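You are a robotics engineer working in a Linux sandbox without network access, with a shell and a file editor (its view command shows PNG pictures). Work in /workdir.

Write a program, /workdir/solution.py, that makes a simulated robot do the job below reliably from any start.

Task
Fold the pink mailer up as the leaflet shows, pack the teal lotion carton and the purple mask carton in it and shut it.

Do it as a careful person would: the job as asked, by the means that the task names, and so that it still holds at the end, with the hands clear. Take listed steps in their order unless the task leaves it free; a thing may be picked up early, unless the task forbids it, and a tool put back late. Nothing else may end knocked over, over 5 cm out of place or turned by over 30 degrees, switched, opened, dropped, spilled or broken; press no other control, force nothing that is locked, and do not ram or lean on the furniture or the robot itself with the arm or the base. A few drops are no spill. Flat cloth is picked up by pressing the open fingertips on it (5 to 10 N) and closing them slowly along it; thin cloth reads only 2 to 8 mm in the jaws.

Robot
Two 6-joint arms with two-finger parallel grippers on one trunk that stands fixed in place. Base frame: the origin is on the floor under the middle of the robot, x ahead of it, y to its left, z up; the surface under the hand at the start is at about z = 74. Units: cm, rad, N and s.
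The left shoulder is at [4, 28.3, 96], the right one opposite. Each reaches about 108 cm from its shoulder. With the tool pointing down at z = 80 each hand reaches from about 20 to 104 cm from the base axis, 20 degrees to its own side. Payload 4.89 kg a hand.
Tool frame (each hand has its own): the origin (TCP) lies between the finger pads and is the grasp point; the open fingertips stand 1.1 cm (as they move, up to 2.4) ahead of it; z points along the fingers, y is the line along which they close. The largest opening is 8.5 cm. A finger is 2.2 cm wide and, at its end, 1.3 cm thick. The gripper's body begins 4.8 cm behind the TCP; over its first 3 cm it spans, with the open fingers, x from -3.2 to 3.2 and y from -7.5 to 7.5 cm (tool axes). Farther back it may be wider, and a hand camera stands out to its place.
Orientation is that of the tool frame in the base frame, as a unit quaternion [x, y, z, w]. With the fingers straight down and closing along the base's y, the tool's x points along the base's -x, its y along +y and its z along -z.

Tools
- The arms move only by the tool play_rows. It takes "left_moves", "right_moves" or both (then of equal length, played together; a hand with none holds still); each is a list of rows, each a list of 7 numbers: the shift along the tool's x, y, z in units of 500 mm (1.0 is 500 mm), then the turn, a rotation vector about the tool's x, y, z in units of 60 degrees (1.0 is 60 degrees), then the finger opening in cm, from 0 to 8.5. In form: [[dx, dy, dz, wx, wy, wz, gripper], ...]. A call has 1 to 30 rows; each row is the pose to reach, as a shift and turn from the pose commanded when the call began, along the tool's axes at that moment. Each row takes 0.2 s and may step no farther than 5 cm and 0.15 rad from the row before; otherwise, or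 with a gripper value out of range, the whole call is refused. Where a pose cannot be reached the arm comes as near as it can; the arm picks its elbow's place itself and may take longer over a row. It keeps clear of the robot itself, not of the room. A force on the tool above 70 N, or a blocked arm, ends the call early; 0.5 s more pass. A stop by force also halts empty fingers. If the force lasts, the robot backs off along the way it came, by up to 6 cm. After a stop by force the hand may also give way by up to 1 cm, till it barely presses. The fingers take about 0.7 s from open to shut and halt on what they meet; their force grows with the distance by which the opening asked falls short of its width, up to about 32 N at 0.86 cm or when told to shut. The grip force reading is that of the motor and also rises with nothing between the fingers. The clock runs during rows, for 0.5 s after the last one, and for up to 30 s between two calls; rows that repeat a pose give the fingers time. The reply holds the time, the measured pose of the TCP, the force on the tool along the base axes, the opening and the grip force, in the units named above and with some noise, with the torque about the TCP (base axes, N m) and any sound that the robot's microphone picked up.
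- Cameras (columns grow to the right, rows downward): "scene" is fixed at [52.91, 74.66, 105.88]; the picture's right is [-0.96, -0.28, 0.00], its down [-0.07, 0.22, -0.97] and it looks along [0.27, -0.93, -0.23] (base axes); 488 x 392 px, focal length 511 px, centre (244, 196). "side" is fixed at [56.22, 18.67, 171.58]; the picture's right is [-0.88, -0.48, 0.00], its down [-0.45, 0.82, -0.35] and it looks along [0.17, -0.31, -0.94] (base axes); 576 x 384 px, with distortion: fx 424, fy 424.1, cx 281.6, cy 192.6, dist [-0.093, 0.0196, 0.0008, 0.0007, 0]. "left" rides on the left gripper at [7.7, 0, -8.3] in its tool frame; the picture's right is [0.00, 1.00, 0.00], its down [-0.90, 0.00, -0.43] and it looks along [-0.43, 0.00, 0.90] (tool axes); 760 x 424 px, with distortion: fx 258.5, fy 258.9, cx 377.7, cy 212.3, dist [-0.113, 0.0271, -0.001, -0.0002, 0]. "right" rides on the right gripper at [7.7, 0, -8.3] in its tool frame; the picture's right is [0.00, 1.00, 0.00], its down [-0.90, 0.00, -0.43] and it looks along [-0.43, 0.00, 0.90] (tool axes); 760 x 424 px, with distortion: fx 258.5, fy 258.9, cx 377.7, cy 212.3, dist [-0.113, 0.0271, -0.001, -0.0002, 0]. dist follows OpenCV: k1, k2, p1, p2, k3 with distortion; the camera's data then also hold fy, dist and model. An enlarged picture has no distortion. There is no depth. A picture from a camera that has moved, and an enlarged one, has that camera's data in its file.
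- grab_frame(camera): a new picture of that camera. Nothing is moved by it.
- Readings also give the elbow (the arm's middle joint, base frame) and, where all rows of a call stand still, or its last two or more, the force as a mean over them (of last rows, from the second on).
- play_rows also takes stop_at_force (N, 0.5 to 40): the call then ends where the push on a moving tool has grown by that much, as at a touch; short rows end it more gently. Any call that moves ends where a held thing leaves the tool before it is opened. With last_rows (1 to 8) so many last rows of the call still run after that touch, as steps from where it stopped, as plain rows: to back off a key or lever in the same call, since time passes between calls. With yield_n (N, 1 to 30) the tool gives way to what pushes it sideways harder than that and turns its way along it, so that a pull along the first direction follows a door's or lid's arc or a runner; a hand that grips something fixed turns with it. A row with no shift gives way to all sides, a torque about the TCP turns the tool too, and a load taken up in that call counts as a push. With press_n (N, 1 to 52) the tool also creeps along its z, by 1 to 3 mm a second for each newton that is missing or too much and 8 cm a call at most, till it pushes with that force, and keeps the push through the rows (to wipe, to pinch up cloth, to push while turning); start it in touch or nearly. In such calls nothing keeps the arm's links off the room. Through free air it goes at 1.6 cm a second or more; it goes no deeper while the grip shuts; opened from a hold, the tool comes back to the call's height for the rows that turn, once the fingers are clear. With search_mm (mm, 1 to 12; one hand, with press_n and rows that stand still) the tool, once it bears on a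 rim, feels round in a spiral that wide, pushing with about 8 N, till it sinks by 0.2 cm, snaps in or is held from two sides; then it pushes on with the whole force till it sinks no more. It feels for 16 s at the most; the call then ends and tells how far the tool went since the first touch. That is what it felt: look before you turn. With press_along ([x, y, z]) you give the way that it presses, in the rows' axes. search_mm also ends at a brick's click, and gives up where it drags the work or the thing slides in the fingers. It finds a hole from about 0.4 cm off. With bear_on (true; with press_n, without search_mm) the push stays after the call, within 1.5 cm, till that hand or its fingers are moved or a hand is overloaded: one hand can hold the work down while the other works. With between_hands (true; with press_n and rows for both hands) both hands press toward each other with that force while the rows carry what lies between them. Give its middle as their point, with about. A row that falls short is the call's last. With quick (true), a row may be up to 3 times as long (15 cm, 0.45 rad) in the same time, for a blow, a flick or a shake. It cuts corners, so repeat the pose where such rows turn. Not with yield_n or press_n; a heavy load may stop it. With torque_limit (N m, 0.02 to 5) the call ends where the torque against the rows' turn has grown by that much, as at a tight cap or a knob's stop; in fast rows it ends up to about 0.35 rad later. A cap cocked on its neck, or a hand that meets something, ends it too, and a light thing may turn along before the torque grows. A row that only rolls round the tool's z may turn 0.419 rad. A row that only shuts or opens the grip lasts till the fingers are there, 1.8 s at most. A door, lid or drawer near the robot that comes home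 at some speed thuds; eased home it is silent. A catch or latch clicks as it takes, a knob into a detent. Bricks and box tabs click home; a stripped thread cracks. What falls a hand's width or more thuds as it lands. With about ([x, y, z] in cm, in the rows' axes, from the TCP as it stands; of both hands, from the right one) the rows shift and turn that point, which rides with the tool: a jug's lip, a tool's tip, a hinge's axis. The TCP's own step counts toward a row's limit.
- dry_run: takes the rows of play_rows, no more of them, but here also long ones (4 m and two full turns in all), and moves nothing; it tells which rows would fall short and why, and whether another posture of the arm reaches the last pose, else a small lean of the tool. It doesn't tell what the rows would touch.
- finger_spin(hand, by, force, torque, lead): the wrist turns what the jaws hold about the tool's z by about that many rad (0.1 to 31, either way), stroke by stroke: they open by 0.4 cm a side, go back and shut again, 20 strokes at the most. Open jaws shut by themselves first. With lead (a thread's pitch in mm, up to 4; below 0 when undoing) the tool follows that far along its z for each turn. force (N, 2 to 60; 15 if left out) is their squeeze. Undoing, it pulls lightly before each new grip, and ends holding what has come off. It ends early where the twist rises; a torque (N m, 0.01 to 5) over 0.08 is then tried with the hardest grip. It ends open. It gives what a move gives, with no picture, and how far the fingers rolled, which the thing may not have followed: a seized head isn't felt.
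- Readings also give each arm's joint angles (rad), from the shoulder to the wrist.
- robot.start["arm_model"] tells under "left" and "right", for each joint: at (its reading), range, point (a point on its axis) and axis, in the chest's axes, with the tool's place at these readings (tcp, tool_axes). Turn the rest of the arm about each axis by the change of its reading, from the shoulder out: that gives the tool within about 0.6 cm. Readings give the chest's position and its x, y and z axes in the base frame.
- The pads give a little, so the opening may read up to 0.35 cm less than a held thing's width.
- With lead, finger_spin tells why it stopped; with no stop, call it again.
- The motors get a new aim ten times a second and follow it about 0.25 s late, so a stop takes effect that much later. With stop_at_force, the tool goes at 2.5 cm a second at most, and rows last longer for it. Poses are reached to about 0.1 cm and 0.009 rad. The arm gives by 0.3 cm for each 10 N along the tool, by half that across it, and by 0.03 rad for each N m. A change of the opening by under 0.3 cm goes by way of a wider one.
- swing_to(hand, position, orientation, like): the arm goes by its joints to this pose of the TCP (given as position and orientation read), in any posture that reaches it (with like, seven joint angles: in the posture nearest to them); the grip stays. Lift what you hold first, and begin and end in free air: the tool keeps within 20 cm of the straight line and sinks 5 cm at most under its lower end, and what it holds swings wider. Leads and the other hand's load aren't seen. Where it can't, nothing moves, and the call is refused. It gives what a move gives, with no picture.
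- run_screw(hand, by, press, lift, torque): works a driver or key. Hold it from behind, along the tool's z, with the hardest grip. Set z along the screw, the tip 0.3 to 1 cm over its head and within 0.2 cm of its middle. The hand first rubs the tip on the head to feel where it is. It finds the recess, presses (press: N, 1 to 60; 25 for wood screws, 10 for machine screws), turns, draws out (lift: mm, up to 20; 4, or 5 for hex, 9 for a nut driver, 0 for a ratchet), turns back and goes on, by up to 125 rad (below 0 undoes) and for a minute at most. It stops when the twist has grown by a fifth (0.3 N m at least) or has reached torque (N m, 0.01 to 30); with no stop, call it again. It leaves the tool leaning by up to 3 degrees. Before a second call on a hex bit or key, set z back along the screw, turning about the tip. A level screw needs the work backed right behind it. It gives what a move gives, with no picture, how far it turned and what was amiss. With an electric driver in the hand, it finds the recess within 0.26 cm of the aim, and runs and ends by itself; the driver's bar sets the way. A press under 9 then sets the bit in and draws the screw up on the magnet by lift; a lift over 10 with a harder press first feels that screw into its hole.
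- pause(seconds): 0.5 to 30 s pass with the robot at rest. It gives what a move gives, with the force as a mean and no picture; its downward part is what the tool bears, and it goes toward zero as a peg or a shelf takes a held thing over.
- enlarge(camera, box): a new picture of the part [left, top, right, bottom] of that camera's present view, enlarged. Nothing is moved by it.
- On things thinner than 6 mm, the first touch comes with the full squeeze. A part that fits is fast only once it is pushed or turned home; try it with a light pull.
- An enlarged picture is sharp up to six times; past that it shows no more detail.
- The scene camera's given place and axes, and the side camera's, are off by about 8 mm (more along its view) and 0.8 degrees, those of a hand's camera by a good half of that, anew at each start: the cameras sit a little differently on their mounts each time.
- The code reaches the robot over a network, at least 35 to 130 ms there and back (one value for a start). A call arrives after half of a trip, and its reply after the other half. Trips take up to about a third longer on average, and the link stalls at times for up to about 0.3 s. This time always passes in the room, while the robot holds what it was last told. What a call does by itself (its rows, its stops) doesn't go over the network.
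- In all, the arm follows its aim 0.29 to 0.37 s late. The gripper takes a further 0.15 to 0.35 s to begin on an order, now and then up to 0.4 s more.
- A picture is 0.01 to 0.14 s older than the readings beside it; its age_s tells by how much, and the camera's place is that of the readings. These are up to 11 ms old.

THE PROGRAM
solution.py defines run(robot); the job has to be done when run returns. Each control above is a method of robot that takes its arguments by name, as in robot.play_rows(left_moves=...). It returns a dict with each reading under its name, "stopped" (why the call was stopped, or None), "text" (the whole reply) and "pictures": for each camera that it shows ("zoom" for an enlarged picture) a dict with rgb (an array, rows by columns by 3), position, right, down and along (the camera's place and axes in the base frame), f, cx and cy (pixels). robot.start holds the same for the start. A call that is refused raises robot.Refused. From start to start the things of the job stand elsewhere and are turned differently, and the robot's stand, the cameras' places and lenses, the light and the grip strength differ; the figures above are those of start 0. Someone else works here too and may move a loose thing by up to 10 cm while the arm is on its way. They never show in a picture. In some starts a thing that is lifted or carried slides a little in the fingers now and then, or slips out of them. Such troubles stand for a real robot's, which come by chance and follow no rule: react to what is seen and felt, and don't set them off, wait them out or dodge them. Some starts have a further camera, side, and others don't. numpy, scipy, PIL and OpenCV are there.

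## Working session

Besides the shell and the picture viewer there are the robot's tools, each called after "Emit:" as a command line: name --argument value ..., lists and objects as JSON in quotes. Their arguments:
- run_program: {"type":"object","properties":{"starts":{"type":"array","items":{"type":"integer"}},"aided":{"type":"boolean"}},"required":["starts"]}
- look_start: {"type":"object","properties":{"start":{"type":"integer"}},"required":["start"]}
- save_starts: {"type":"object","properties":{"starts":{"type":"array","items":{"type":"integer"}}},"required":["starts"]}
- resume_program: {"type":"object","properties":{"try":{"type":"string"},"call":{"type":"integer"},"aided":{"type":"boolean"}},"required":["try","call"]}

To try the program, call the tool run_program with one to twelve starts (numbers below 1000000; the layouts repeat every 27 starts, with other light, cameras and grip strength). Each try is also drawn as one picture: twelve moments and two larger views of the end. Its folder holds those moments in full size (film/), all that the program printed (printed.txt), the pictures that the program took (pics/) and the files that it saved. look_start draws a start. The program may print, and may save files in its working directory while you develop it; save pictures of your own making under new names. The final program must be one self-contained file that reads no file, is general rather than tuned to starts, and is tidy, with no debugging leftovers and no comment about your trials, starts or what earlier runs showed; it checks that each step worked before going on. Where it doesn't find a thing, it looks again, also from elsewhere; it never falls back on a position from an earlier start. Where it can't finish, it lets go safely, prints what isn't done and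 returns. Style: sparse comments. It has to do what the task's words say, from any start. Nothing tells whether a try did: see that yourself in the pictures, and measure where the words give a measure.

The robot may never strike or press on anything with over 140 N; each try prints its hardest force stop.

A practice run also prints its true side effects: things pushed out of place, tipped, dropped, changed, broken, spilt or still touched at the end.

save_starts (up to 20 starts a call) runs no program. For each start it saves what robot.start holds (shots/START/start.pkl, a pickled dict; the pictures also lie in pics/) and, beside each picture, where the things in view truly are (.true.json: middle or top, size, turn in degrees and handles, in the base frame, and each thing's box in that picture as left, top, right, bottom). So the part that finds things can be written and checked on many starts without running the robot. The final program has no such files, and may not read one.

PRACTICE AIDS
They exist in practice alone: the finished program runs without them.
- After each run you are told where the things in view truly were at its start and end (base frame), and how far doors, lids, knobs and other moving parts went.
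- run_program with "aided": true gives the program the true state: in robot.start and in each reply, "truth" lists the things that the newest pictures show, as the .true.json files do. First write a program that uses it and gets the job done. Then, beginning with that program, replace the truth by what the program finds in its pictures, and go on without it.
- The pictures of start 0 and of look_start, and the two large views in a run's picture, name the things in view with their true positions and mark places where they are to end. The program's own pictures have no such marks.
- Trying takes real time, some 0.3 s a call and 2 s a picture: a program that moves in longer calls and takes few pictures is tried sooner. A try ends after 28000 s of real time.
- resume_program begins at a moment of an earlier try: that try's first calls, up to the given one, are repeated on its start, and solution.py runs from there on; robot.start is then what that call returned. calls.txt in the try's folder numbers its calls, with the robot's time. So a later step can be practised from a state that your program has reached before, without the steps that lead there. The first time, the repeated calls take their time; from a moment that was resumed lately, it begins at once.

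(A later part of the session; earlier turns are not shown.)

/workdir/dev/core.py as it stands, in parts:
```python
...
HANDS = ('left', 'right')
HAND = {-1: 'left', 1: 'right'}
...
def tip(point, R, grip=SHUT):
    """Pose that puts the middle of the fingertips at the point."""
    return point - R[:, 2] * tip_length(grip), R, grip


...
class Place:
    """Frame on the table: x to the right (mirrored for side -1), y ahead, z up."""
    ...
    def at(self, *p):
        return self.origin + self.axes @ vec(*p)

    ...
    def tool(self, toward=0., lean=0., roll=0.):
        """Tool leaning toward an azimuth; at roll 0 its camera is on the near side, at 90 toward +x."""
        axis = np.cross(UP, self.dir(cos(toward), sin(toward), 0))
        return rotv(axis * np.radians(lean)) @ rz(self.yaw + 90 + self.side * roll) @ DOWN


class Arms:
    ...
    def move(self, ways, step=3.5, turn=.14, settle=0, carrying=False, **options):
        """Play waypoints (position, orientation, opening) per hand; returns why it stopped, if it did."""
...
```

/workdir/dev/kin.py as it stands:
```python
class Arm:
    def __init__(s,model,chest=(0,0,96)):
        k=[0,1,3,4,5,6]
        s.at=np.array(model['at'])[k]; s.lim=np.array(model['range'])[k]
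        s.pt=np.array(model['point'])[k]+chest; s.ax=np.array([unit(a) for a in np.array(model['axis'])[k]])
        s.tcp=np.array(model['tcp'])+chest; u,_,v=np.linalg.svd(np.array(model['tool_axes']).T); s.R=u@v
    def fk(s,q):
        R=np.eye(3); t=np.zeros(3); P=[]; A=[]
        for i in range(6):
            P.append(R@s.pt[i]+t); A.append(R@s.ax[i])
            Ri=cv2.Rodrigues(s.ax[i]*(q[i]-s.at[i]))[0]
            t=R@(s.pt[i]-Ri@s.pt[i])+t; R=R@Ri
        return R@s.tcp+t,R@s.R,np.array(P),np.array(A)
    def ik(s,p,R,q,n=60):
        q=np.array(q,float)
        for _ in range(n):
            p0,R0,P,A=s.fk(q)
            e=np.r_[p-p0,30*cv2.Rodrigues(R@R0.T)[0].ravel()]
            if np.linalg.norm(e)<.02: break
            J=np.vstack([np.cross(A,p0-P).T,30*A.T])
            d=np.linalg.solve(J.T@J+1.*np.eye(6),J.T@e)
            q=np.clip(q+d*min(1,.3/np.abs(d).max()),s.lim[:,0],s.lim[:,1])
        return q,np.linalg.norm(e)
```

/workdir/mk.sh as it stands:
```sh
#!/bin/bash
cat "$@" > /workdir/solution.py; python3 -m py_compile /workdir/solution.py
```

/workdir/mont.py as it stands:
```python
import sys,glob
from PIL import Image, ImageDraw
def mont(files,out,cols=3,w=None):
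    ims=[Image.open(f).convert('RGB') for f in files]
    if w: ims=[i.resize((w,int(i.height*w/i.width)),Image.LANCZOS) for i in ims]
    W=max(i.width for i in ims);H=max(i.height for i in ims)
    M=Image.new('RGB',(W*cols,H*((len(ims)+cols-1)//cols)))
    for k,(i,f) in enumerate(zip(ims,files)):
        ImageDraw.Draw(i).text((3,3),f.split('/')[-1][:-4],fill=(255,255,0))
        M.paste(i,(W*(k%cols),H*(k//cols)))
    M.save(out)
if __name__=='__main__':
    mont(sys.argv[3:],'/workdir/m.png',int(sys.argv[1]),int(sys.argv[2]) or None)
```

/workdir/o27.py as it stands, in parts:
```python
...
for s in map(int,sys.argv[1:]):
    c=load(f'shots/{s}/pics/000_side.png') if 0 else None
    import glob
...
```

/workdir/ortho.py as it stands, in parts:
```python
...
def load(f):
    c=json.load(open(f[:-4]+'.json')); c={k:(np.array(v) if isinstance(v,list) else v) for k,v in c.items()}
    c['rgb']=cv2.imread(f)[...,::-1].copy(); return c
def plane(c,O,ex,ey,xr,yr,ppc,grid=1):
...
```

```bash
cd /workdir; python3 mont.py 2 760 shots/5/pics/000_left.png shots/5/pics/000_right.png shots/5/pics/000_scene.png shots/5/pics/000_side.png
```

```text
(no output)
```

View /workdir/m.png

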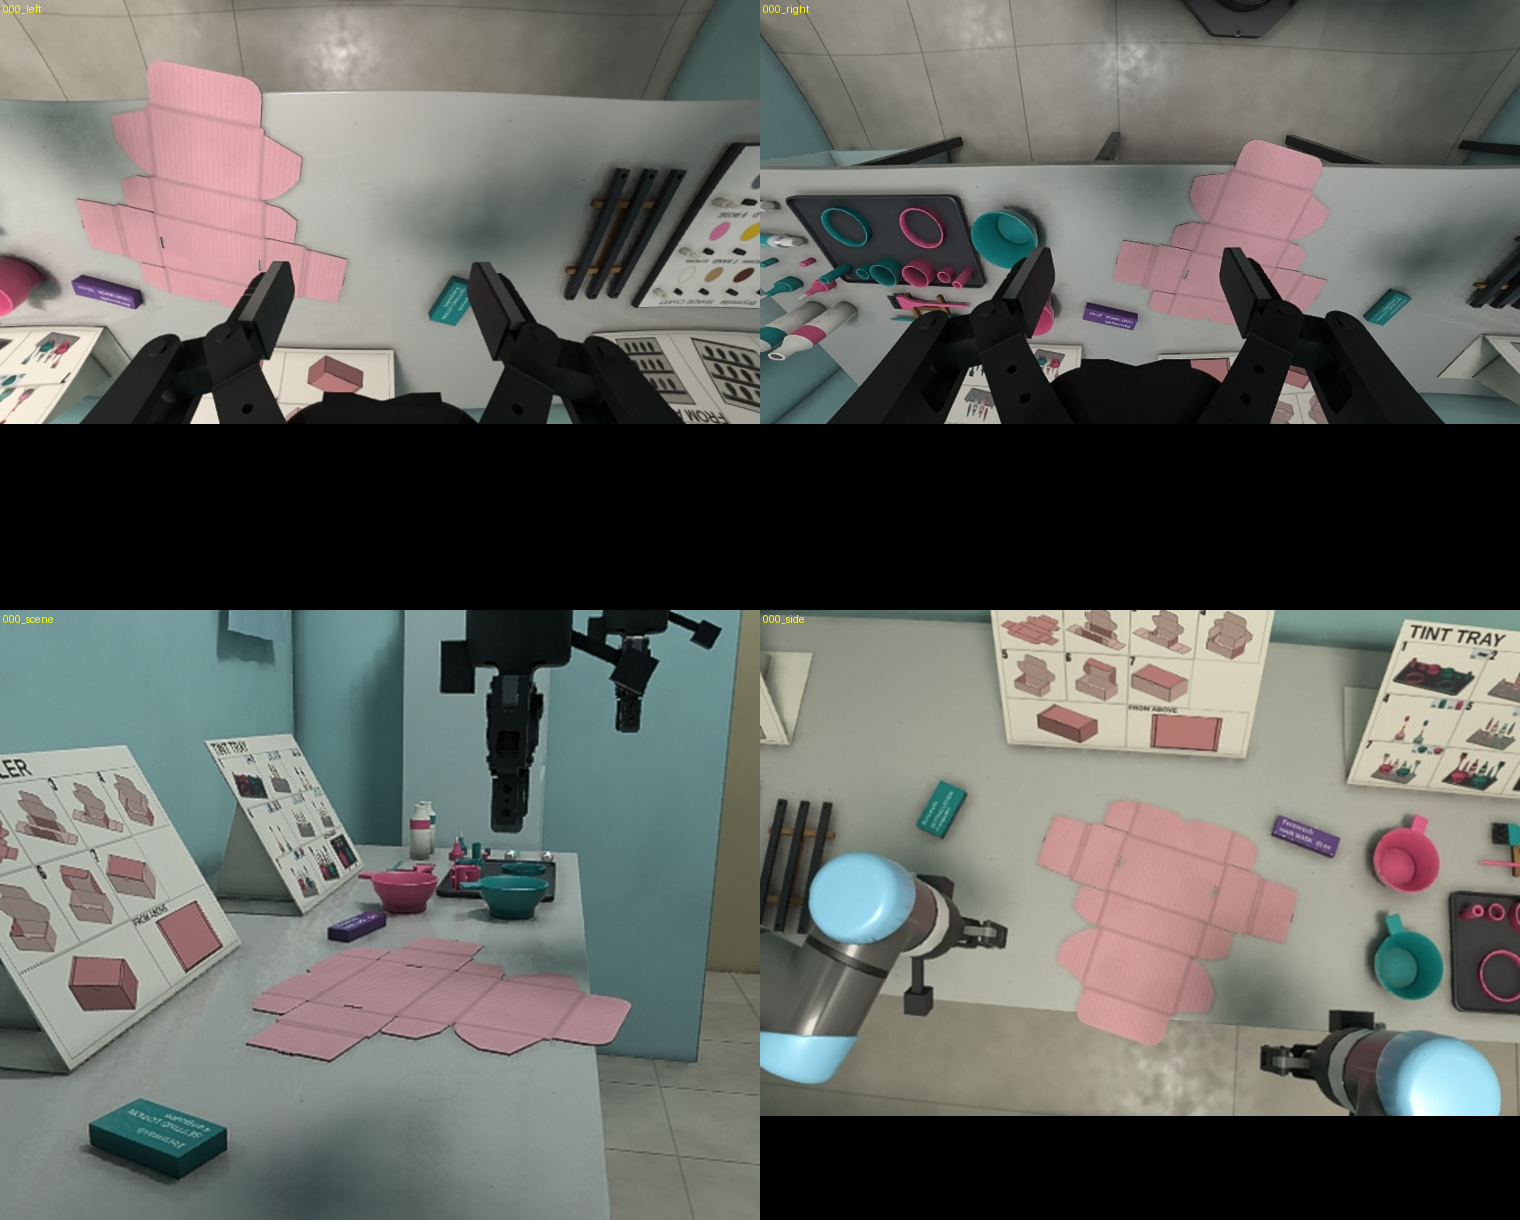

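```bash
cd /workdir; cat chk.py ck2.py
python3 - <<'E'
import json,glob,pickle
for s in range(27):
    T={}
    for f in glob.glob(f'shots/{s}/pics/*.true.json'):
        for t in json.load(open(f))['things']: T[t['name']]=t
    st=pickle.load(open(f'shots/{s}/start.pkl','rb'))
    g=lambda n:(T[n]['centre'],T[n]['yaw']) if n in T else None
    print(s,g('pink mailer'),g('teal lotion carton'),g('purple mask carton'),[round(v) for v in st['left_position']+st['right_position']])
E
```

```text
exec(open('/workdir/dev/lib0.py').read()); exec(open('/workdir/dev/kin.py').read())
_st=pickle.load(open('/workdir/shots/0/start.pkl','rb'))
ARM={h:Arm(_st['arm_model'][h]) for h in HANDS}
def mir(P): return [(-x,y) for x,y in P]
POLY={'base':[(-8.82,-5.15),(8.82,-5.15),(8.82,5.15),(-8.82,5.15)],
 'front':[(-8.49,-5.15),(8.49,-5.15),(8.49,-11.2),(-8.49,-11.2)],'back':[(-8.49,5.15),(8.49,5.15),(8.49,11.24),(-8.49,11.24)],
 'lid':[(-7.7,11.24),(7.7,11.24),(7.7,21.2),(-7.7,21.2)],'tuck':[(-7.4,21.2),(7.4,21.2),(7.2,25.3),(6.5,26.3),(5.5,26.6),(-5.5,26.6),(-6.5,26.3),(-7.2,25.3)]}
HINGE={'front':('base',(0,-5.15),(-1,0)),'back':('base',(0,5.15),(1,0)),'lid':('back',(0,11.24),(1,0)),'tuck':('lid',(0,21.2),(1,0))}
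for s,n in ((1,'R'),(-1,'L')):
    f=(lambda P:P) if s>0 else mir
    POLY['fear'+n]=f([(8.49,-5.45),(12.8,-5.45),(13.05,-5.75),(13.05,-9.5),(10.8,-10.9),(8.49,-11.1)])
    POLY['bear'+n]=f([(8.49,5.45),(12.8,5.45),(13.05,5.75),(13.05,9.5),(10.8,10.9),(8.49,11.1)])
    POLY['out'+n]=f([(8.82,-5.25),(14.92,-5.25),(14.92,5.25),(8.82,5.25)])
    POLY['top'+n]=f([(14.92,-4.92),(15.6,-4.92),(15.6,4.92),(14.92,4.92)])
    POLY['in'+n]=f([(15.6,-4.92),(21.45,-4.65),(21.7,0),(21.45,4.65),(15.6,4.92)])
    POLY['wing'+n]=f([(7.7,11.4),(9.3,12.1),(10.8,13.2),(12,14.6),(12.6,16),(12.6,18.7),(7.7,20.7)])
    for k,p,x in (('fear','front',8.49),('bear','back',8.49),('out','base',8.82),('top','out'+n,14.92),('in','top'+n,15.6),('wing','lid',7.7)):
        HINGE[k+n]=(p,(s*x,0),(0,-s))
def xf(name,A):
    if name=='base': return np.eye(3),np.array([0,0,.12])
    par,pv,ax=HINGE[name]; R0,t0=xf(par,A); pv=np.array([*pv,0.])
    R=rotv(np.array([*ax,0.])*np.radians(A.get(name,A.get(name[:-1],0))))
    return R0@R,R0@(pv-R@pv)+t0
def _samp(P,d=.4):
    P=np.array(P); o=[]
    for a,b in zip(P,np.roll(P,-1,0)): o+=list(np.linspace(a,b,int(np.linalg.norm(b-a)/d)+2))
    for x in np.arange(P[:,0].min(),P[:,0].max(),.7):
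        for y in np.arange(P[:,1].min(),P[:,1].max(),.7):
            if cv2.pointPolygonTest(P.astype(np.float32),(float(x),float(y)),False)>0: o.append((x,y))
    return np.c_[np.array(o),np.zeros(len(o))]
SAMP={k:_samp(v) for k,v in POLY.items()}
def card(A):
    o={}
    for k in POLY: R,t=xf(k,A); o[k]=SAMP[k]@R.T+t
    return o
def boxes(g):
    t=tiplen(g); B=[]
    def add(n,x,y,z,R=np.eye(3)): B.append((n,np.array([sum(x),sum(y),sum(z)])/2,np.abs([x[1]-x[0],y[1]-y[0],z[1]-z[0]])/2,R))
    for s in (1,-1):
        add('pad',(-1.1,1.1),(s*g/2,s*(g/2+.75)),(t-3.75,t)); add('fing',(-1.1,1.1),(s*(g/2+.6),s*(g/2+1.3)),(t-4.4,t-.6))
        add('knob',(-1.3,1.3),(s*(g/2+.3),s*(g/2+3.1)),(t-5.9,t-4.5))
        a=np.array([0,s*(g/2+.7),t-4.4]); b=np.array([0,s*1.32,-7.7]); B.append(('link',(a+b)/2,np.array([1.75,.62,3.3]),frame(a-b,[0,1,0])))
        add('coup',(-1.9,1.9),(s*5.9,s*7.5),(-9.4,-3.4))
    add('drv',(-.9,.9),(-7,7),(-9.2,-7.4)); add('palm',(-1.9,1.9),(-2.2,2.2),(-7,-4.8)); add('palm',(-1.9,1.9),(-3.7,3.7),(-10,-6.5))
    add('body',(-3.75,3.75),(-2,2),(-21,-10)); add('body',(-2,2),(-3.75,3.75),(-21,-10)); add('body',(-3,3),(-3,3),(-21,-10))
    add('cam',(6.6,9.8),(-1.5,1.5),(-11.6,-8.4)); add('cam',(3.7,7),(-.5,.5),(-12.6,-10.6)); add('box',(-5.4,-3.2),(-1.7,1.7),(-12.1,-8.4))
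    return B
_G=np.array([(i,j,k) for i in(-1,0,1) for j in(-1,0,1) for k in(-1,-.5,0,.5,1)],float)
def gpts(p,R,g): return np.vstack([(_G*h)@Rb.T+c for n,c,h,Rb in boxes(g)])@R.T+p
def sdf(P,p,R,g,skip=()):
    L=(P-p)@R; best=(99,'',0)
    for n,c,h,Rb in boxes(g):
        if n in skip: continue
        q=np.abs((L-c)@Rb)-h; d=np.linalg.norm(np.maximum(q,0),axis=1)+np.minimum(q.max(1),0)
        i=d.argmin()
        if d[i]<best[0]: best=(d[i],n,i)
    return best
def clear(A,pose,touch=(),C=None):
    C=C or card(A); o=[]
    for k,P in C.items():
        d,n,_=sdf(P,*pose,skip=('pad','fing') if k in touch else ()); o.append((round(d-.12,1),n+'-'+k))
    p,R,g=pose
    o.append(min((round(((_G*h)@Rb.T+c).dot(R[2]).min()+p[2],1),n+'-table') for n,c,h,Rb in boxes(g) if n not in('pad','fing')))
    return sorted((float(a),b) for a,b in o)
def world(pose,c,yaw=-90):
    M=rz(yaw); return np.array([c[0],c[1],74.])+M@pose[0],M@pose[1],pose[2]
def solve(h,pose,q=None):
    a=ARM[h]; q=a.at if q is None else q; p0,R0,_,_=a.fk(q); rv=Rot.from_matrix(R0.T@pose[1]).as_rotvec()
    for t in (.25,.5,.75,1): q,e=a.ik(p0+(pose[0]-p0)*t,R0@rotv(rv*t),q,25)
    return q,e
def spheres(h,q):
    p,R,P,A=ARM[h].fk(q); w=p-24.2*R[:,2]; o=[]
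    def cap(a,b,r):
        for x in np.linspace(a,b,int(np.linalg.norm(a-b)/2)+2): o.append([*x,r])
    cap(p-20*R[:,2],p-26.5*R[:,2],4.2); cap(w,P[4],4.2); d=unit(P[4]-w); cap(P[4],P[4]+2*d,4.2)
    e=unit(P[3]-P[4]); cap(P[4],P[3]+2*e,4.2); cap(P[3],P[2],4.5)
    return np.array(o)
def between(pl,pr,ql,qr):
    d1=min(sdf(gpts(*pl),*pr)[:2],sdf(gpts(*pr),*pl)[:2]); a,b=spheres('left',ql),spheres('right',qr)
    d2=(np.linalg.norm(a[:,None,:3]-b[None,:,:3],axis=2)-a[:,None,3]-b[None,:,3]).min()
    return round(float(min(d1[0],d2,sdf(a[:,:3],*pr)[0]-4.2,sdf(b[:,:3],*pl)[0]-4.2)),1)
def draw(scenes,out='/workdir/m.png',k=11):
    rows=[]
    for A,poses in scenes:
        ims=[]
        for ex,ey,o in (([1,0,0],[0,1,0],(24,20)),([1,0,0],[0,0,1],(24,30)),([0,1,0],[0,0,1],(24,30))):
            im=np.full((36*k,48*k,3),255,np.uint8)
            f=lambda P:np.c_[(P@ex+o[0])*k,(o[1]-P@ey)*k].round().astype(np.int32)
            if ey[2]: cv2.line(im,(0,30*k),(48*k,30*k),(0,0,0),1)
            for (p,R,g),col in zip(poses,((200,80,0),(0,140,0),(0,120,200))):
                for n,c,h,Rb in boxes(g): cv2.polylines(im,[cv2.convexHull(f(((_G*h)@Rb.T+c)@R.T+p))],True,col,1)
            for n,P in POLY.items():
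                R,t=xf(n,A); cv2.polylines(im,[f(np.c_[np.array(P),np.zeros(len(P))]@R.T+t)],True,(120,0,255),1,cv2.LINE_AA)
            ims.append(im)
        rows.append(np.hstack(ims))
    cv2.imwrite(out,np.vstack(rows))
def lean(az,tilt,roll=0):
    """Tool leaning by tilt toward azimuth az (deg, 0=+x right, -90=robot); roll 0: camera on the upper side."""
    a,t=np.radians([az,tilt]); z=-np.array([np.cos(a)*np.sin(t),np.sin(a)*np.sin(t),np.cos(t)])
    return frame(z,[-np.sin(a),np.cos(a),0])@rz(roll)
if 0:
    A=dict(front=90,back=78,bearR=100,fearR=80)
    pr=tip(np.array([9,1,2.]),lean(-20,50),0); pl=tip(np.array([-3,-5.15,3.]),lean(180,40),.24)
    print(lean(0,45),lean(180,45))
    print(clear(A,pr,('bearR',))[:4],clear(A,pl,('front',))[:4])
    wl,wr=world(pl,(76,0)),world(pr,(76,0)); ql,el=solve('left',wl); qr,er=solve('right',wr); print(ql,el,qr,er,between(wl,wr,ql,qr))
    draw([(A,[pl,pr])])
exec(open('/workdir/chk.py').read()); _tip=tip
exec(open('/workdir/dev/core.py').read())
F=Place([0,0,0],0)
def rep(tag,A,pose,touch=(),other=None,c=(70,0),n=3):
    s=''
    if other is not None:
        wl,wr=world(other,c),world(pose,c); ql,el=solve('left',wl); qr,er=solve('right',wr); s=f'hands {between(wl,wr,ql,qr)} ik {el:.1f} {er:.1f}'
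    print(tag,clear(A,pose,touch)[:n],s)
0 ([77.7, -6.1, 74.3], -59.0) ([76.9, 20.4, 74.9], -165.0) ([69.4, -35.1, 74.9], -21.0) [56, 21, 99, 62, -28, 103]
1 ([78.8, 0.6, 74.1], 119.0) ([71.6, 27.0, 74.9], 145.0) ([78.7, -25.8, 74.9], 180.0) [60, 28, 105, 71, -32, 99]
2 ([88.3, -7.7, 74.1], 72.0) ([95.0, 20.2, 74.9], 107.0) ([71.5, -33.9, 74.9], 90.0) [71, 24, 99, 63, -26, 107]
3 ([86.9, 15.5, 74.1], 74.0) ([72.1, 38.1, 74.9], -160.0) ([99.7, -15.4, 74.9], 142.0) [63, 36, 104, 67, -17, 100]
4 ([73.4, -2.7, 74.2], -25.0) ([73.1, 35.2, 74.9], -97.0) ([79.9, -31.2, 74.9], 82.0) [60, 20, 100, 58, -24, 104]
5 ([76.1, -19.8, 74.1], 76.0) ([84.9, 19.5, 74.9], -20.0) ([84.9, -42.8, 74.9], -107.0) [61, 7, 98, 50, -37, 104]
6 ([69.4, -6.4, 74.2], -95.0) ([64.9, 23.5, 74.9], 62.0) ([83.8, -29.3, 74.9], 132.0) [70, 27, 97, 52, -21, 107]
7 ([69.0, 5.4, 74.1], -92.0) ([85.5, 27.0, 74.9], -47.0) ([81.1, -21.5, 74.9], -8.0) [68, 35, 106, 62, -18, 100]
8 ([70.5, -0.9, 74.1], -53.0) ([70.9, 20.4, 74.9], -97.0) ([75.8, -33.1, 74.9], -32.0) [65, 21, 98, 57, -30, 103]
9 ([70.0, 9.9, 74.1], -53.0) ([65.0, 31.5, 74.9], -19.0) ([69.7, -20.4, 74.9], -178.0) [65, 29, 99, 54, -14, 107]
10 ([79.3, -3.8, 74.1], -122.0) ([74.7, 21.3, 74.9], 100.0) ([89.4, -35.1, 74.9], -132.0) [51, 23, 108, 56, -33, 104]
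11 ([71.7, 9.3, 74.1], 155.0) ([83.5, 25.0, 74.9], 135.0) ([80.7, -28.1, 74.9], -23.0) [62, 34, 101, 53, -18, 108]
12 ([87.4, -3.6, 74.1], 123.0) ([89.0, 19.2, 74.9], -26.0) ([87.5, -32.3, 74.9], -113.0) [70, 29, 98, 62, -25, 102]
13 ([77.7, 0.1, 74.2], -127.0) ([69.3, 29.1, 74.9], -63.0) ([77.3, -27.7, 74.9], -30.0) [63, 31, 106, 40, -61, 104]
14 ([81.1, 16.7, 74.2], 160.0) ([88.4, 36.0, 74.9], -43.0) ([98.8, -16.2, 74.9], -4.0) [52, 39, 98, 41, -56, 108]
15 ([70.1, 3.2, 74.1], 117.0) ([84.7, 41.5, 74.9], 161.0) ([74.6, -27.3, 74.9], 51.0) [60, 35, 102, 53, -17, 105]
16 ([77.1, -5.7, 74.1], -127.0) ([65.9, 29.8, 74.9], -137.0) ([77.8, -36.2, 74.9], 44.0) [62, 27, 107, 59, -33, 104]
17 ([79.0, 14.4, 74.3], -81.0) ([70.0, 39.8, 74.9], -93.0) ([67.3, -12.7, 74.9], -46.0) [55, 45, 98, 56, -7, 106]
18 ([79.7, -14.8, 74.3], -17.0) ([72.8, 18.6, 74.9], -29.0) ([70.1, -33.6, 74.9], -5.0) [54, 13, 99, 58, -31, 107]
19 ([80.1, 0.3, 74.1], -170.0) ([75.2, 21.5, 74.9], -93.0) ([68.5, -27.9, 74.9], -71.0) [58, 28, 103, 61, -26, 103]
20 ([72.9, -6.3, 74.1], 40.0) ([89.2, 32.9, 74.9], -125.0) ([87.5, -29.4, 74.9], -108.0) [60, 22, 101, 55, -30, 99]
21 ([79.8, -11.3, 74.2], -42.0) ([74.8, 21.8, 74.9], 128.0) ([84.3, -35.9, 74.9], 76.0) [69, 18, 100, 64, -39, 99]
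22 ([75.5, 1.2, 74.2], -69.0) ([72.1, 31.4, 74.9], 124.0) ([84.4, -27.0, 74.9], 89.0) [56, 30, 99, 59, -22, 102]
23 ([80.5, 20.6, 74.3], -137.0) ([70.3, 46.1, 74.9], 68.0) ([67.7, -4.5, 74.9], -128.0) [59, 43, 101, 55, -9, 99]
24 ([69.0, 11.8, 74.1], -19.0) ([70.6, 44.9, 74.9], 33.0) ([70.9, -16.0, 74.9], 102.0) [50, 38, 108, 55, -8, 103]
25 ([73.7, -20.5, 74.1], -59.0) ([75.9, 18.5, 74.9], -149.0) ([77.8, -44.6, 74.9], -80.0) [55, 9, 100, 55, -40, 103]
26 ([77.6, -6.0, 74.1], -123.0) ([70.6, 14.6, 74.9], -53.0) ([77.0, -34.5, 74.9], -178.0) [69, 28, 103, 71, -34, 97]
```

```bash
cd /workdir; cat > dev/s1.py <<'E'

def run(robot):
    import pickle
    A=Arms(robot); out=[]
    print({k:v for k,v in robot.start.items() if 'angles' in k or 'orientation' in k})
    for (x,y,z),(tw,ln,ro) in (((62,22,37),(-90,10,0)),((76,22,34),(0,0,90)),((76,22,34),(0,0,-90))):
        ways={}
        for side in (-1,1):
            f=Place([0,0,74],-90,side); ways[HAND[side]]=[tip(f.at(y,x,z),f.tool(tw,ln,ro))]
        print(A.move(ways,settle=2,step=4.5))
        for h in HANDS:
            r=robot.grab_frame(camera=h); out.append((h,r['pictures'][h],r.get('truth')))
    print(r['time'],r['pictures'][h].keys())
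    pickle.dump(out,open('views.pkl','wb'))
E
./mk.sh dev/core.py dev/s1.py
```

```text
(no output)
```

Emit:
run_program --starts '[2,13,17,23]' --aided true

```text
start 2: the program crashed; ended at 13 s after 9 calls; force stops 0; side effects: none; picture: runs/031_start2/film.png
truly, at the start (base frame, cm): pink mailer middle [88.3, -7.7, 74.1], turned 72.0 degrees; teal lotion carton middle [95.0, 20.2, 74.9], turned 107.0 degrees; pink mailer inside top [87.9, -7.6, 74.3], turned 72.0 degrees; purple mask carton middle [71.5, -33.9, 74.9], turned 90.0 degrees; pink mailer right lid wing middle [75.9, 6.8, 74.1], turned to 0.0 degrees (shut 90.0, open 0.0); clamp bar middle [83.0, 44.8, 75.4], turned 0.0 degrees; pink mailer right back ear middle [83.9, 5.0, 74.1], turned to 0.0 degrees (shut 90.0, open 0.0); pink mailer tuck flap middle [65.5, -0.4, 74.1], turned to -0.0 degrees (shut 90.0, open 0.0); pink mailer left lid wing middle [69.8, -12.2, 74.1], turned to 0.0 degrees (shut 90.0, open 0.0); clamp bar middle [83.0, 49.0, 75.4], turned 0.0 degrees; pink mailer lid middle [72.8, -2.7, 74.1], turned to -0.0 degrees (shut 90.0, open 0.0); pink mailer right inner wall middle [94.0, 10.0, 74.1], turned to -0.0 degrees (shut 90.0, open 0.0); bar rest middle [83.0, 49.0, 74.5], turned 0.0 degrees; pink mailer left back ear middle [77.3, -15.4, 74.1], turned to 0.0 degrees (shut 90.0, open 0.0); pink mailer right wall top middle [93.0, 6.9, 74.1], turned to -0.0 degrees (shut 90.0, open 0.0); pink mailer left inner wall middle [82.6, -25.4, 74.1], turned to -0.0 degrees (shut 90.0, open 0.0)
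truly, at the end (base frame, cm): pink mailer middle [88.3, -7.7, 74.1], turned 72.0 degrees; teal lotion carton middle [95.0, 20.2, 74.9], turned 107.0 degrees; pink mailer inside top [87.9, -7.6, 74.3], turned 72.0 degrees; purple mask carton middle [71.5, -33.9, 74.9], turned 90.0 degrees; pink mailer left back ear middle [77.3, -15.4, 74.1], turned to 0.0 degrees (shut 90.0, open 0.0); pink mailer left inner wall middle [82.6, -25.4, 74.1], turned to -0.0 degrees (shut 90.0, open 0.0); pink mailer left wall top middle [83.6, -22.2, 74.1], turned to -0.0 degrees (shut 90.0, open 0.0); pink mailer left outer wall middle [84.6, -19.0, 74.1], turned to -0.0 degrees (shut 90.0, open 0.0); pink mailer left lid wing middle [69.8, -12.2, 74.1], turned to 0.0 degrees (shut 90.0, open 0.0); pink mailer right lid wing middle [75.9, 6.8, 74.1], turned to 0.0 degrees (shut 90.0, open 0.0); pink mailer left front ear middle [92.7, -20.4, 74.1], turned to -0.0 degrees (shut 90.0, open 0.0); pink mailer back wall middle [80.5, -5.2, 74.1], turned to -0.0 degrees (shut 90.0, open 0.0); pink mailer right back ear middle [83.9, 5.0, 74.1], turned to 0.0 degrees (shut 90.0, open 0.0); pink mailer lid middle [72.8, -2.7, 74.1], turned to -0.0 degrees (shut 90.0, open 0.0); pink mailer right inner wall middle [94.0, 10.0, 74.1], turned to -0.0 degrees (shut 90.0, open 0.0); clamp bar middle [83.0, 44.8, 75.4], turned 0.0 degrees
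truly, parts that move: pink mailer right lid wing turns from 90 (shut) to 0 (open) degrees: 0 at the start, 0 to 0 on the way, 0 at the end; pink mailer right back ear turns from 90 (shut) to 0 (open) degrees: 0 at the start, 0 to 0 on the way, 0 at the end; pink mailer tuck flap turns from 90 (shut) to 0 (open) degrees: -0 at the start, -0 to -0 on the way, -0 at the end; pink mailer left lid wing turns from 90 (shut) to 0 (open) degrees: 0 at the start, 0 to 0 on the way, 0 at the end; pink mailer lid turns from 90 (shut) to 0 (open) degrees: -0 at the start, -0 to -0 on the way, -0 at the end; pink mailer right inner wall turns from 90 (shut) to 0 (open) degrees: -0 at the start, -0 to -0 on the way, -0 at the end; pink mailer left back ear turns from 90 (shut) to 0 (open) degrees: 0 at the start, 0 to 0 on the way, 0 at the end; pink mailer right wall top turns from 90 (shut) to 0 (open) degrees: -0 at the start, -0 to -0 on the way, -0 at the end
{'left_orientation': [0.0, 1.0, 0.0, 0.0], 'left_joint angles': [0.072, 0.449, 0.0, 1.4, 1.848, 1.571, 0.072], 'right_orientation': [0.0, 1.0, 0.0, 0.0], 'right_joint angles': [0.052, 0.206, 0.0, 1.529, 1.735, 1.571, 0.052]}
None
None
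None
Traceback (most recent call last):
  File "solution.py", line 215, in run
    print(r['time'],r['pictures'][h].keys())
          ~^^^^^^^^
KeyError: 'time'

start 13: the program crashed; ended at 14 s after 9 calls; force stops 0; side effects: none; picture: runs/031_start13/film.png
truly, at the start (base frame, cm): pink mailer middle [77.7, 0.1, 74.2], turned -127.0 degrees; teal lotion carton middle [69.3, 29.1, 74.9], turned -63.0 degrees; pink mailer inside top [78.0, -0.1, 74.4], turned -127.0 degrees; purple mask carton middle [77.3, -27.7, 74.9], turned -30.0 degrees; pink mailer left front ear middle [77.7, 13.6, 74.2], turned to -0.0 degrees (shut 90.0, open 0.0); clamp bar middle [73.0, 54.8, 75.4], turned 0.0 degrees; teal colour bowl middle [65.3, -43.0, 76.6], turned 20.0 degrees; tint tray middle [67.5, -69.0, 76.6], turned -90.0 degrees; pink mailer front wall middle [71.1, 5.1, 74.2], turned to 0.1 degrees (shut 90.0, open 0.0); clamp bar middle [73.0, 59.0, 75.4], turned 0.0 degrees; bar rest middle [73.0, 59.0, 74.5], turned 0.0 degrees; pink mailer left wall top middle [86.9, 12.3, 74.2], turned to 0.2 degrees (shut 90.0, open 0.0); pink mailer left inner wall middle [88.9, 14.9, 74.2], turned to 0.4 degrees (shut 90.0, open 0.0); pink mailer left outer wall middle [84.8, 9.6, 74.2], turned to -0.7 degrees (shut 90.0, open 0.0)
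truly, at the end (base frame, cm): pink mailer middle [77.6, -0.1, 74.2], turned -127.0 degrees; teal lotion carton middle [69.3, 29.1, 74.9], turned -63.0 degrees; pink mailer inside top [77.9, -0.3, 74.4], turned -127.0 degrees; purple mask carton middle [77.3, -27.7, 74.9], turned -30.0 degrees; pink mailer right back ear middle [77.7, -13.5, 74.3], turned to -0.0 degrees (shut 90.0, open 0.0); pink mailer left front ear middle [77.6, 13.4, 74.2], turned to -0.0 degrees (shut 90.0, open 0.0); pink mailer right lid wing middle [84.8, -17.7, 74.3], turned to -0.0 degrees (shut 90.0, open 0.0); pink mailer right inner wall middle [66.6, -15.0, 74.2], turned to 0.1 degrees (shut 90.0, open 0.0); pink mailer right wall top middle [68.5, -12.4, 74.2], turned to 0.2 degrees (shut 90.0, open 0.0); pink mailer right outer wall middle [70.5, -9.6, 74.2], turned to -0.1 degrees (shut 90.0, open 0.0); pink mailer left wall top middle [86.7, 12.2, 74.2], turned to 0.2 degrees (shut 90.0, open 0.0); pink mailer left inner wall middle [88.7, 14.8, 74.2], turned to 0.4 degrees (shut 90.0, open 0.0); pink mailer left outer wall middle [84.7, 9.5, 74.2], turned to -0.6 degrees (shut 90.0, open 0.0); pink mailer front wall middle [71.1, 4.8, 74.2], turned to 0.1 degrees (shut 90.0, open 0.0); pink colour bowl middle [82.3, -44.0, 76.6], turned -20.0 degrees; pink mailer back wall middle [84.2, -5.0, 74.3], turned to 0.1 degrees (shut 90.0, open 0.0)
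truly, parts that move: pink mailer left front ear turns from 90 (shut) to 0 (open) degrees: -0 at the start, -0 to -0 on the way, -0 at the end; pink mailer front wall turns from 90 (shut) to 0 (open) degrees: 0.1 at the start, 0.1 to 0.1 on the way, 0.1 at the end; pink mailer left wall top turns from 90 (shut) to 0 (open) degrees: 0.2 at the start, 0.2 to 0.2 on the way, 0.2 at the end; pink mailer left inner wall turns from 90 (shut) to 0 (open) degrees: 0.4 at the start, 0.4 to 0.4 on the way, 0.4 at the end; pink mailer left outer wall turns from 90 (shut) to 0 (open) degrees: -0.7 at the start, -0.7 to -0.5 on the way, -0.6 at the end; pink mailer right inner wall turns from 90 (shut) to 0 (open) degrees: 0.1 at the start, 0.1 to 0.1 on the way, 0.1 at the end; pink mailer right wall top turns from 90 (shut) to 0 (open) degrees: 0.2 at the start, 0.2 to 0.2 on the way, 0.2 at the end; pink mailer right outer wall turns from 90 (shut) to 0 (open) degrees: -0.1 at the start, -0.2 to -0.1 on the way, -0.1 at the end
{'left_orientation': [0.0, 1.0, 0.0, 0.0], 'left_joint angles': [-0.044, 0.194, 0.0, 1.576, 1.77, 1.571, -0.044], 'right_orientation': [0.0, 1.0, 0.0, 0.0], 'right_joint angles': [-0.86, -0.271, 0.0, 2.07, 1.798, 1.571, -0.86]}
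None
None
None
Traceback (most recent call last):
  File "solution.py", line 215, in run
    print(r['time'],r['pictures'][h].keys())
          ~^^^^^^^^
KeyError: 'time'

start 17: the program crashed; ended at 13 s after 9 calls; force stops 0; side effects: none; picture: runs/031_start17/film.png
truly, at the start (base frame, cm): pink mailer middle [79.0, 14.4, 74.3], turned -81.0 degrees; teal lotion carton middle [70.0, 39.8, 74.9], turned -93.0 degrees; pink mailer inside top [79.4, 14.5, 74.4], turned -81.0 degrees; purple mask carton middle [67.3, -12.7, 74.9], turned -46.0 degrees; pink mailer left inner wall middle [76.1, 32.8, 74.3], turned to -0.0 degrees (shut 90.0, open 0.0); pink mailer left front ear middle [69.4, 23.8, 74.2], turned to -0.0 degrees (shut 90.0, open 0.0); pink mailer left wall top middle [76.6, 29.5, 74.3], turned to -0.1 degrees (shut 90.0, open 0.0); clamp bar middle [78.0, 59.8, 75.4], turned 0.0 degrees; pink mailer right front ear middle [72.6, 2.5, 74.2], turned to 0.1 degrees (shut 90.0, open 0.0); pink mailer left outer wall middle [77.1, 26.2, 74.3], turned to -0.4 degrees (shut 90.0, open 0.0); clamp bar middle [78.0, 64.0, 75.4], turned 0.0 degrees; bar rest middle [78.0, 64.0, 74.5], turned 0.0 degrees; clamp bar middle [78.0, 68.2, 75.4], turned 0.0 degrees; pink mailer front wall middle [70.9, 13.1, 74.2], turned to 0.0 degrees (shut 90.0, open 0.0); pink mailer right inner wall middle [81.8, -4.0, 74.2], turned to -0.0 degrees (shut 90.0, open 0.0); pink mailer right wall top middle [81.3, -0.7, 74.2], turned to -0.0 degrees (shut 90.0, open 0.0)
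truly, at the end (base frame, cm): pink mailer middle [79.0, 14.4, 74.3], turned -81.0 degrees; teal lotion carton middle [70.0, 39.8, 74.9], turned -93.0 degrees; pink mailer inside top [79.4, 14.5, 74.4], turned -81.0 degrees; purple mask carton middle [67.3, -12.7, 74.9], turned -46.0 degrees; pink mailer left outer wall middle [77.2, 26.2, 74.3], turned to -0.4 degrees (shut 90.0, open 0.0); pink mailer left front ear middle [69.4, 23.8, 74.2], turned to -0.0 degrees (shut 90.0, open 0.0); pink mailer left wall top middle [76.6, 29.5, 74.3], turned to -0.1 degrees (shut 90.0, open 0.0); pink mailer left back ear middle [85.3, 26.3, 74.4], turned to -0.0 degrees (shut 90.0, open 0.0); pink mailer front wall middle [70.9, 13.2, 74.2], turned to 0.0 degrees (shut 90.0, open 0.0); pink mailer left inner wall middle [76.1, 32.8, 74.3], turned to -0.0 degrees (shut 90.0, open 0.0); teal colour bowl middle [70.3, -38.0, 76.6], turned 20.0 degrees; pink mailer back wall middle [87.1, 15.7, 74.4], turned to -0.0 degrees (shut 90.0, open 0.0); pink colour bowl middle [87.3, -39.0, 76.6], turned -20.0 degrees; pink mailer left lid wing middle [93.5, 26.7, 74.4], turned to -0.0 degrees (shut 90.0, open 0.0); pink mailer right inner wall middle [81.8, -4.0, 74.2], turned to -0.0 degrees (shut 90.0, open 0.0); pink mailer lid middle [95.0, 16.9, 74.3], turned to -1.1 degrees (shut 90.0, open 0.0)
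truly, parts that move: pink mailer left inner wall turns from 90 (shut) to 0 (open) degrees: -0 at the start, -0 to -0 on the way, -0 at the end; pink mailer left front ear turns from 90 (shut) to 0 (open) degrees: -0 at the start, -0 to -0 on the way, -0 at the end; pink mailer left wall top turns from 90 (shut) to 0 (open) degrees: -0.1 at the start, -0.1 to -0.1 on the way, -0.1 at the end; pink mailer right front ear turns from 90 (shut) to 0 (open) degrees: 0.1 at the start, 0.1 to 0.1 on the way, 0.1 at the end; pink mailer left outer wall turns from 90 (shut) to 0 (open) degrees: -0.4 at the start, -0.4 to -0.4 on the way, -0.4 at the end; pink mailer front wall turns from 90 (shut) to 0 (open) degrees: 0 at the start, 0 to 0 on the way, 0 at the end; pink mailer right inner wall turns from 90 (shut) to 0 (open) degrees: -0 at the start, -0 to -0 on the way, -0 at the end; pink mailer right wall top turns from 90 (shut) to 0 (open) degrees: -0 at the start, -0 to -0 on the way, -0 at the end
{'left_orientation': [0.0, 1.0, 0.0, 0.0], 'left_joint angles': [-0.332, 0.028, 0.0, 1.963, 1.993, 1.571, -0.332], 'right_orientation': [0.0, 1.0, 0.001, 0.0], 'right_joint angles': [0.394, 0.255, 0.0, 1.491, 1.747, 1.571, 0.394]}
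None
None
None
Traceback (most recent call last):
  File "solution.py", line 215, in run
    print(r['time'],r['pictures'][h].keys())
          ~^^^^^^^^
KeyError: 'time'

start 23: the program crashed; ended at 13 s after 9 calls; force stops 0; side effects: none; picture: runs/031_start23/film.png
truly, at the start (base frame, cm): pink mailer middle [80.5, 20.6, 74.3], turned -137.0 degrees; teal lotion carton middle [70.3, 46.1, 74.9], turned 68.0 degrees; pink mailer inside top [80.8, 20.3, 74.5], turned -137.0 degrees; purple mask carton middle [67.7, -4.5, 74.9], turned -128.0 degrees; clamp bar middle [73.0, 54.8, 75.4], turned 0.0 degrees; pink mailer right inner wall middle [66.8, 8.0, 74.2], turned to 0.1 degrees (shut 90.0, open 0.0); clamp bar middle [73.0, 59.0, 75.4], turned 0.0 degrees; bar rest middle [73.0, 59.0, 74.5], turned 0.0 degrees; pink mailer right wall top middle [69.2, 10.2, 74.2], turned to 0.1 degrees (shut 90.0, open 0.0); pink mailer front wall middle [75.0, 26.6, 74.3], turned to 0.0 degrees (shut 90.0, open 0.0); clamp bar middle [73.0, 63.2, 75.4], turned 0.0 degrees; pink mailer right front ear middle [67.1, 19.2, 74.2], turned to 1.1 degrees (shut 90.0, open 0.0); pink mailer right outer wall middle [71.7, 12.5, 74.2], turned to 1.0 degrees (shut 90.0, open 0.0); pink mailer left front ear middle [82.9, 33.8, 74.5], turned to -0.0 degrees (shut 90.0, open 0.0); pink mailer right back ear middle [78.0, 7.3, 74.2], turned to 1.2 degrees (shut 90.0, open 0.0); pink mailer right lid wing middle [84.2, 1.9, 74.2], turned to 0.7 degrees (shut 90.0, open 0.0)
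truly, at the end (base frame, cm): pink mailer middle [81.0, 20.7, 74.3], turned -139.0 degrees; teal lotion carton middle [70.3, 46.1, 74.9], turned 68.0 degrees; pink mailer inside top [81.3, 20.4, 74.5], turned -139.0 degrees; purple mask carton middle [67.7, -4.5, 74.9], turned -128.0 degrees; pink mailer front wall middle [75.7, 26.8, 74.3], turned to 0.0 degrees (shut 90.0, open 0.0); pink mailer right front ear middle [67.6, 19.7, 74.2], turned to 1.1 degrees (shut 90.0, open 0.0); pink mailer right outer wall middle [72.1, 12.9, 74.1], turned to 1.0 degrees (shut 90.0, open 0.0); pink mailer back wall middle [86.4, 14.5, 74.3], turned to -0.1 degrees (shut 90.0, open 0.0); pink mailer right wall top middle [69.5, 10.6, 74.1], turned to 0.2 degrees (shut 90.0, open 0.0); pink mailer left front ear middle [83.8, 33.8, 74.5], turned to -0.0 degrees (shut 90.0, open 0.0); pink mailer left outer wall middle [90.0, 28.5, 74.5], turned to -0.6 degrees (shut 90.0, open 0.0); pink mailer right back ear middle [78.2, 7.5, 74.2], turned to 1.2 degrees (shut 90.0, open 0.0); pink mailer right inner wall middle [67.0, 8.5, 74.2], turned to 0.1 degrees (shut 90.0, open 0.0); pink mailer left back ear middle [94.4, 21.7, 74.5], turned to -0.0 degrees (shut 90.0, open 0.0); pink mailer left wall top middle [92.6, 30.7, 74.5], turned to -0.0 degrees (shut 90.0, open 0.0); pink colour bowl middle [82.3, -44.0, 76.6], turned -20.0 degrees
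truly, parts that move: pink mailer right inner wall turns from 90 (shut) to 0 (open) degrees: 0.1 at the start, 0.1 to 0.1 on the way, 0.1 at the end; pink mailer right wall top turns from 90 (shut) to 0 (open) degrees: 0.1 at the start, 0.1 to 0.2 on the way, 0.2 at the end; pink mailer front wall turns from 90 (shut) to 0 (open) degrees: 0 at the start, 0 to 0 on the way, 0 at the end; pink mailer right front ear turns from 90 (shut) to 0 (open) degrees: 1.1 at the start, 1 to 1.1 on the way, 1.1 at the end; pink mailer right outer wall turns from 90 (shut) to 0 (open) degrees: 1 at the start, 1 to 1.1 on the way, 1 at the end; pink mailer left front ear turns from 90 (shut) to 0 (open) degrees: -0 at the start, -0 to -0 on the way, -0 at the end; pink mailer right back ear turns from 90 (shut) to 0 (open) degrees: 1.2 at the start, 1.2 to 1.2 on the way, 1.2 at the end; pink mailer right lid wing turns from 90 (shut) to 0 (open) degrees: 0.7 at the start, 0.7 to 0.7 on the way, 0.7 at the end
{'left_orientation': [0.0, 1.0, 0.0, 0.0], 'left_joint angles': [-0.272, 0.089, 0.0, 1.813, 1.902, 1.571, -0.272], 'right_orientation': [0.0, 1.0, 0.0, 0.0], 'right_joint angles': [0.356, 0.255, 0.0, 1.667, 1.922, 1.571, 0.356]}
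None
None
None
Traceback (most recent call last):
  File "solution.py", line 215, in run
    print(r['time'],r['pictures'][h].keys())
          ~^^^^^^^^
KeyError: 'time'
```

```bash
cd /workdir; ls runs/031_start2/pics; python3 mont.py 2 760 runs/031_start17/pics/00[1-9]*_{left,right}.png; python3 - <<'E'
import glob
from mont import mont
mont(sorted(glob.glob('runs/031_start17/pics/*.png'))[-6:],'m.png',2,760)
E
```

```text
000_left.json
000_left.png
000_right.json
000_right.png
000_scene.json
000_scene.png
000_side.json
000_side.png
002_left.json
002_left.png
003_right.json
003_right.png
006_left.json
006_left.png
007_right.json
007_right.png
010_left.json
010_left.png
011_right.json
011_right.png
```

View /workdir/m.png

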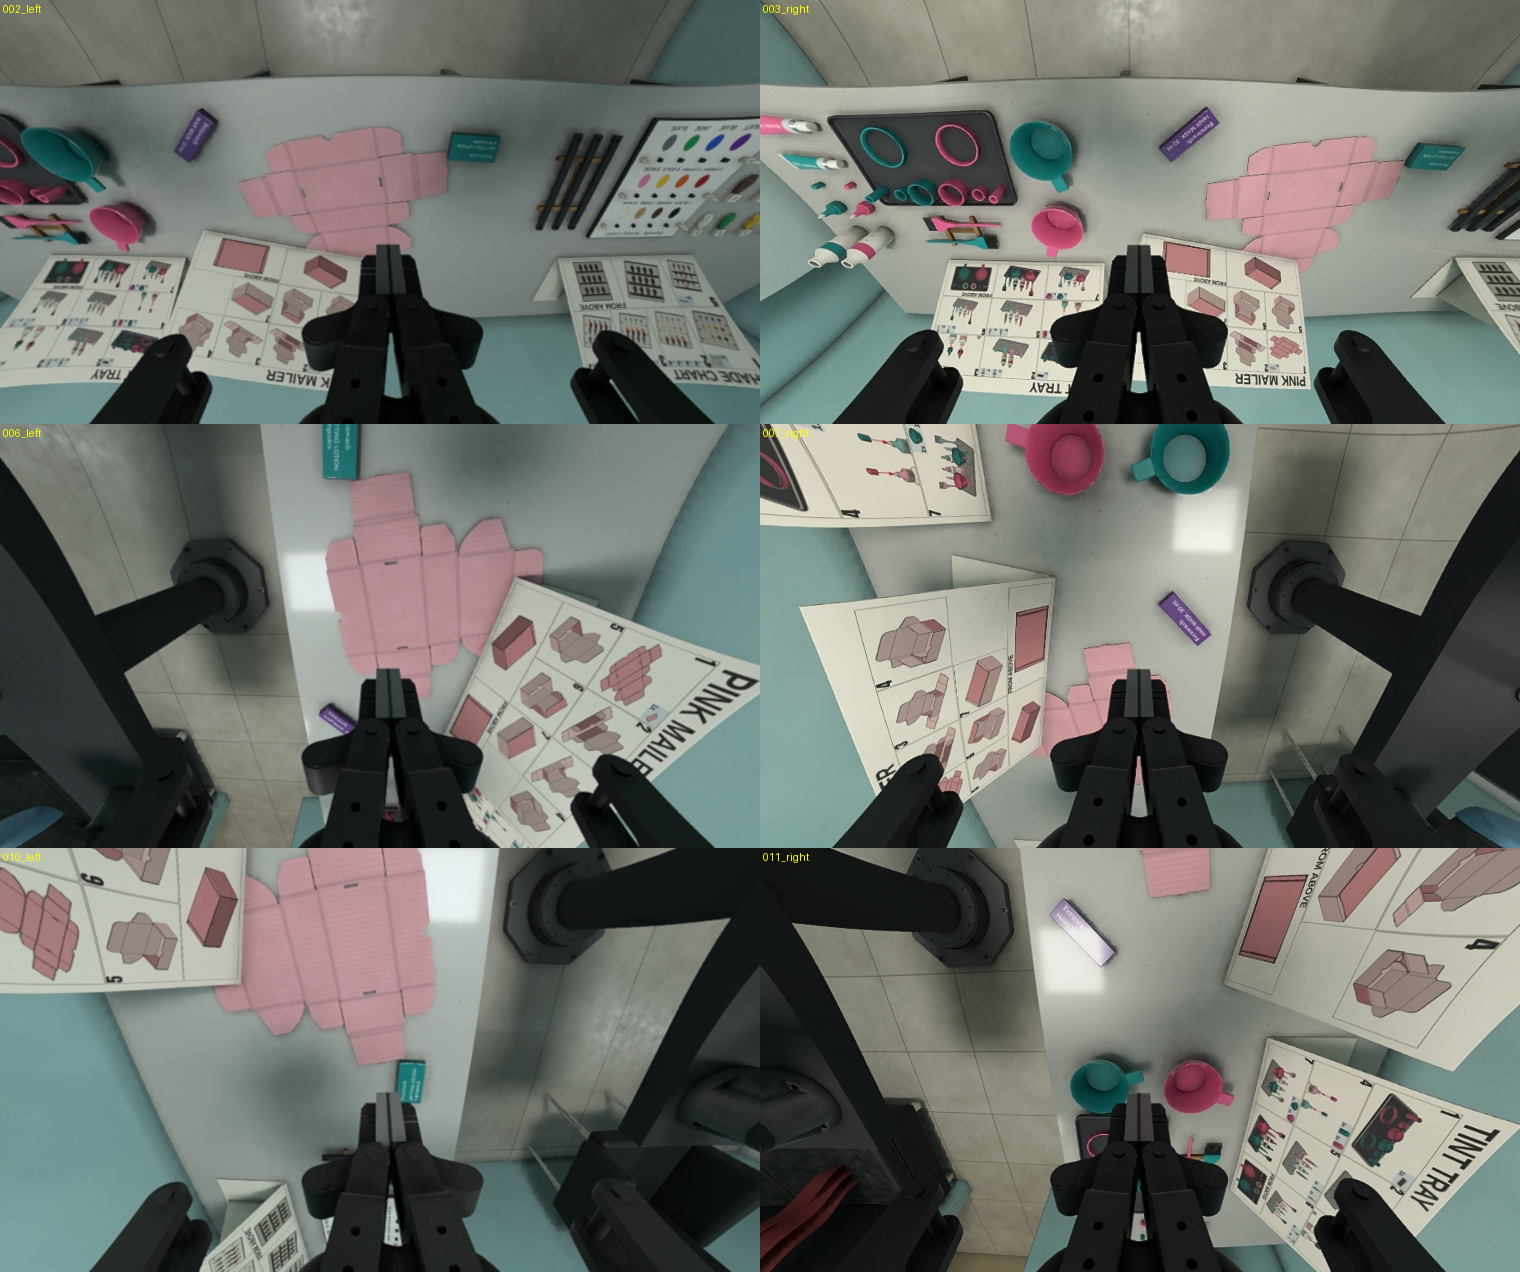

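```bash
cd /workdir; cat > lay.py <<'E'
import json,glob
def things(s):
    T={}
    for f in glob.glob(f'/workdir/shots/{s}/pics/*.true.json'):
        for t in json.load(open(f))['things']: T[t['name']]=t
    return T
def layout(s):
    T=things(s%27)
    if 'teal colour bowl' in T: c=T['teal colour bowl']['centre']; return round(c[0]-12.3),round(c[1]+53)
    if 'bar rest' in T: c=T['bar rest']['centre']; return round(c[0]-20),round(c[1]-49)
    if 'pink colour bowl' in T: c=T['pink colour bowl']['centre']; return round(c[0]-29.3),round(c[1]+54)
E
python3 - <<'E'
from lay import *
from ortho import *
ims=[]
for s in range(27):
    e,o=layout(s); print(s,e,o,end=' | ')
    c=load(f'shots/{s}/pics/000_side.png')
    im=plane(c,np.array([e,o,74.]),np.array([0,-1.,0]),np.array([1.,0,0]),(-50,52),(-3,50),3.6,0)
    for x,col in((30,(255,0,0)),(40,(0,0,255))): cv2.line(im,(0,int((50-x)*3.6)),(1000,int((50-x)*3.6)),col,1)
    cv2.putText(im,f'{s} e{e} o{o}',(3,185),0,.6,(255,255,0),2); ims.append(im)
ims.append(ims[0]*0)
cv2.imwrite('m.png',np.vstack([np.hstack(ims[i:i+4]) for i in range(0,28,4)])[...,::-1])
E
```

```text
0 58 0 | 1 58 0 | 2 63 0 | 3 63 10 | Traceback (most recent call last):
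  File "<stdin>", line 5, in <module>
TypeError: cannot unpack non-iterable NoneType object
```

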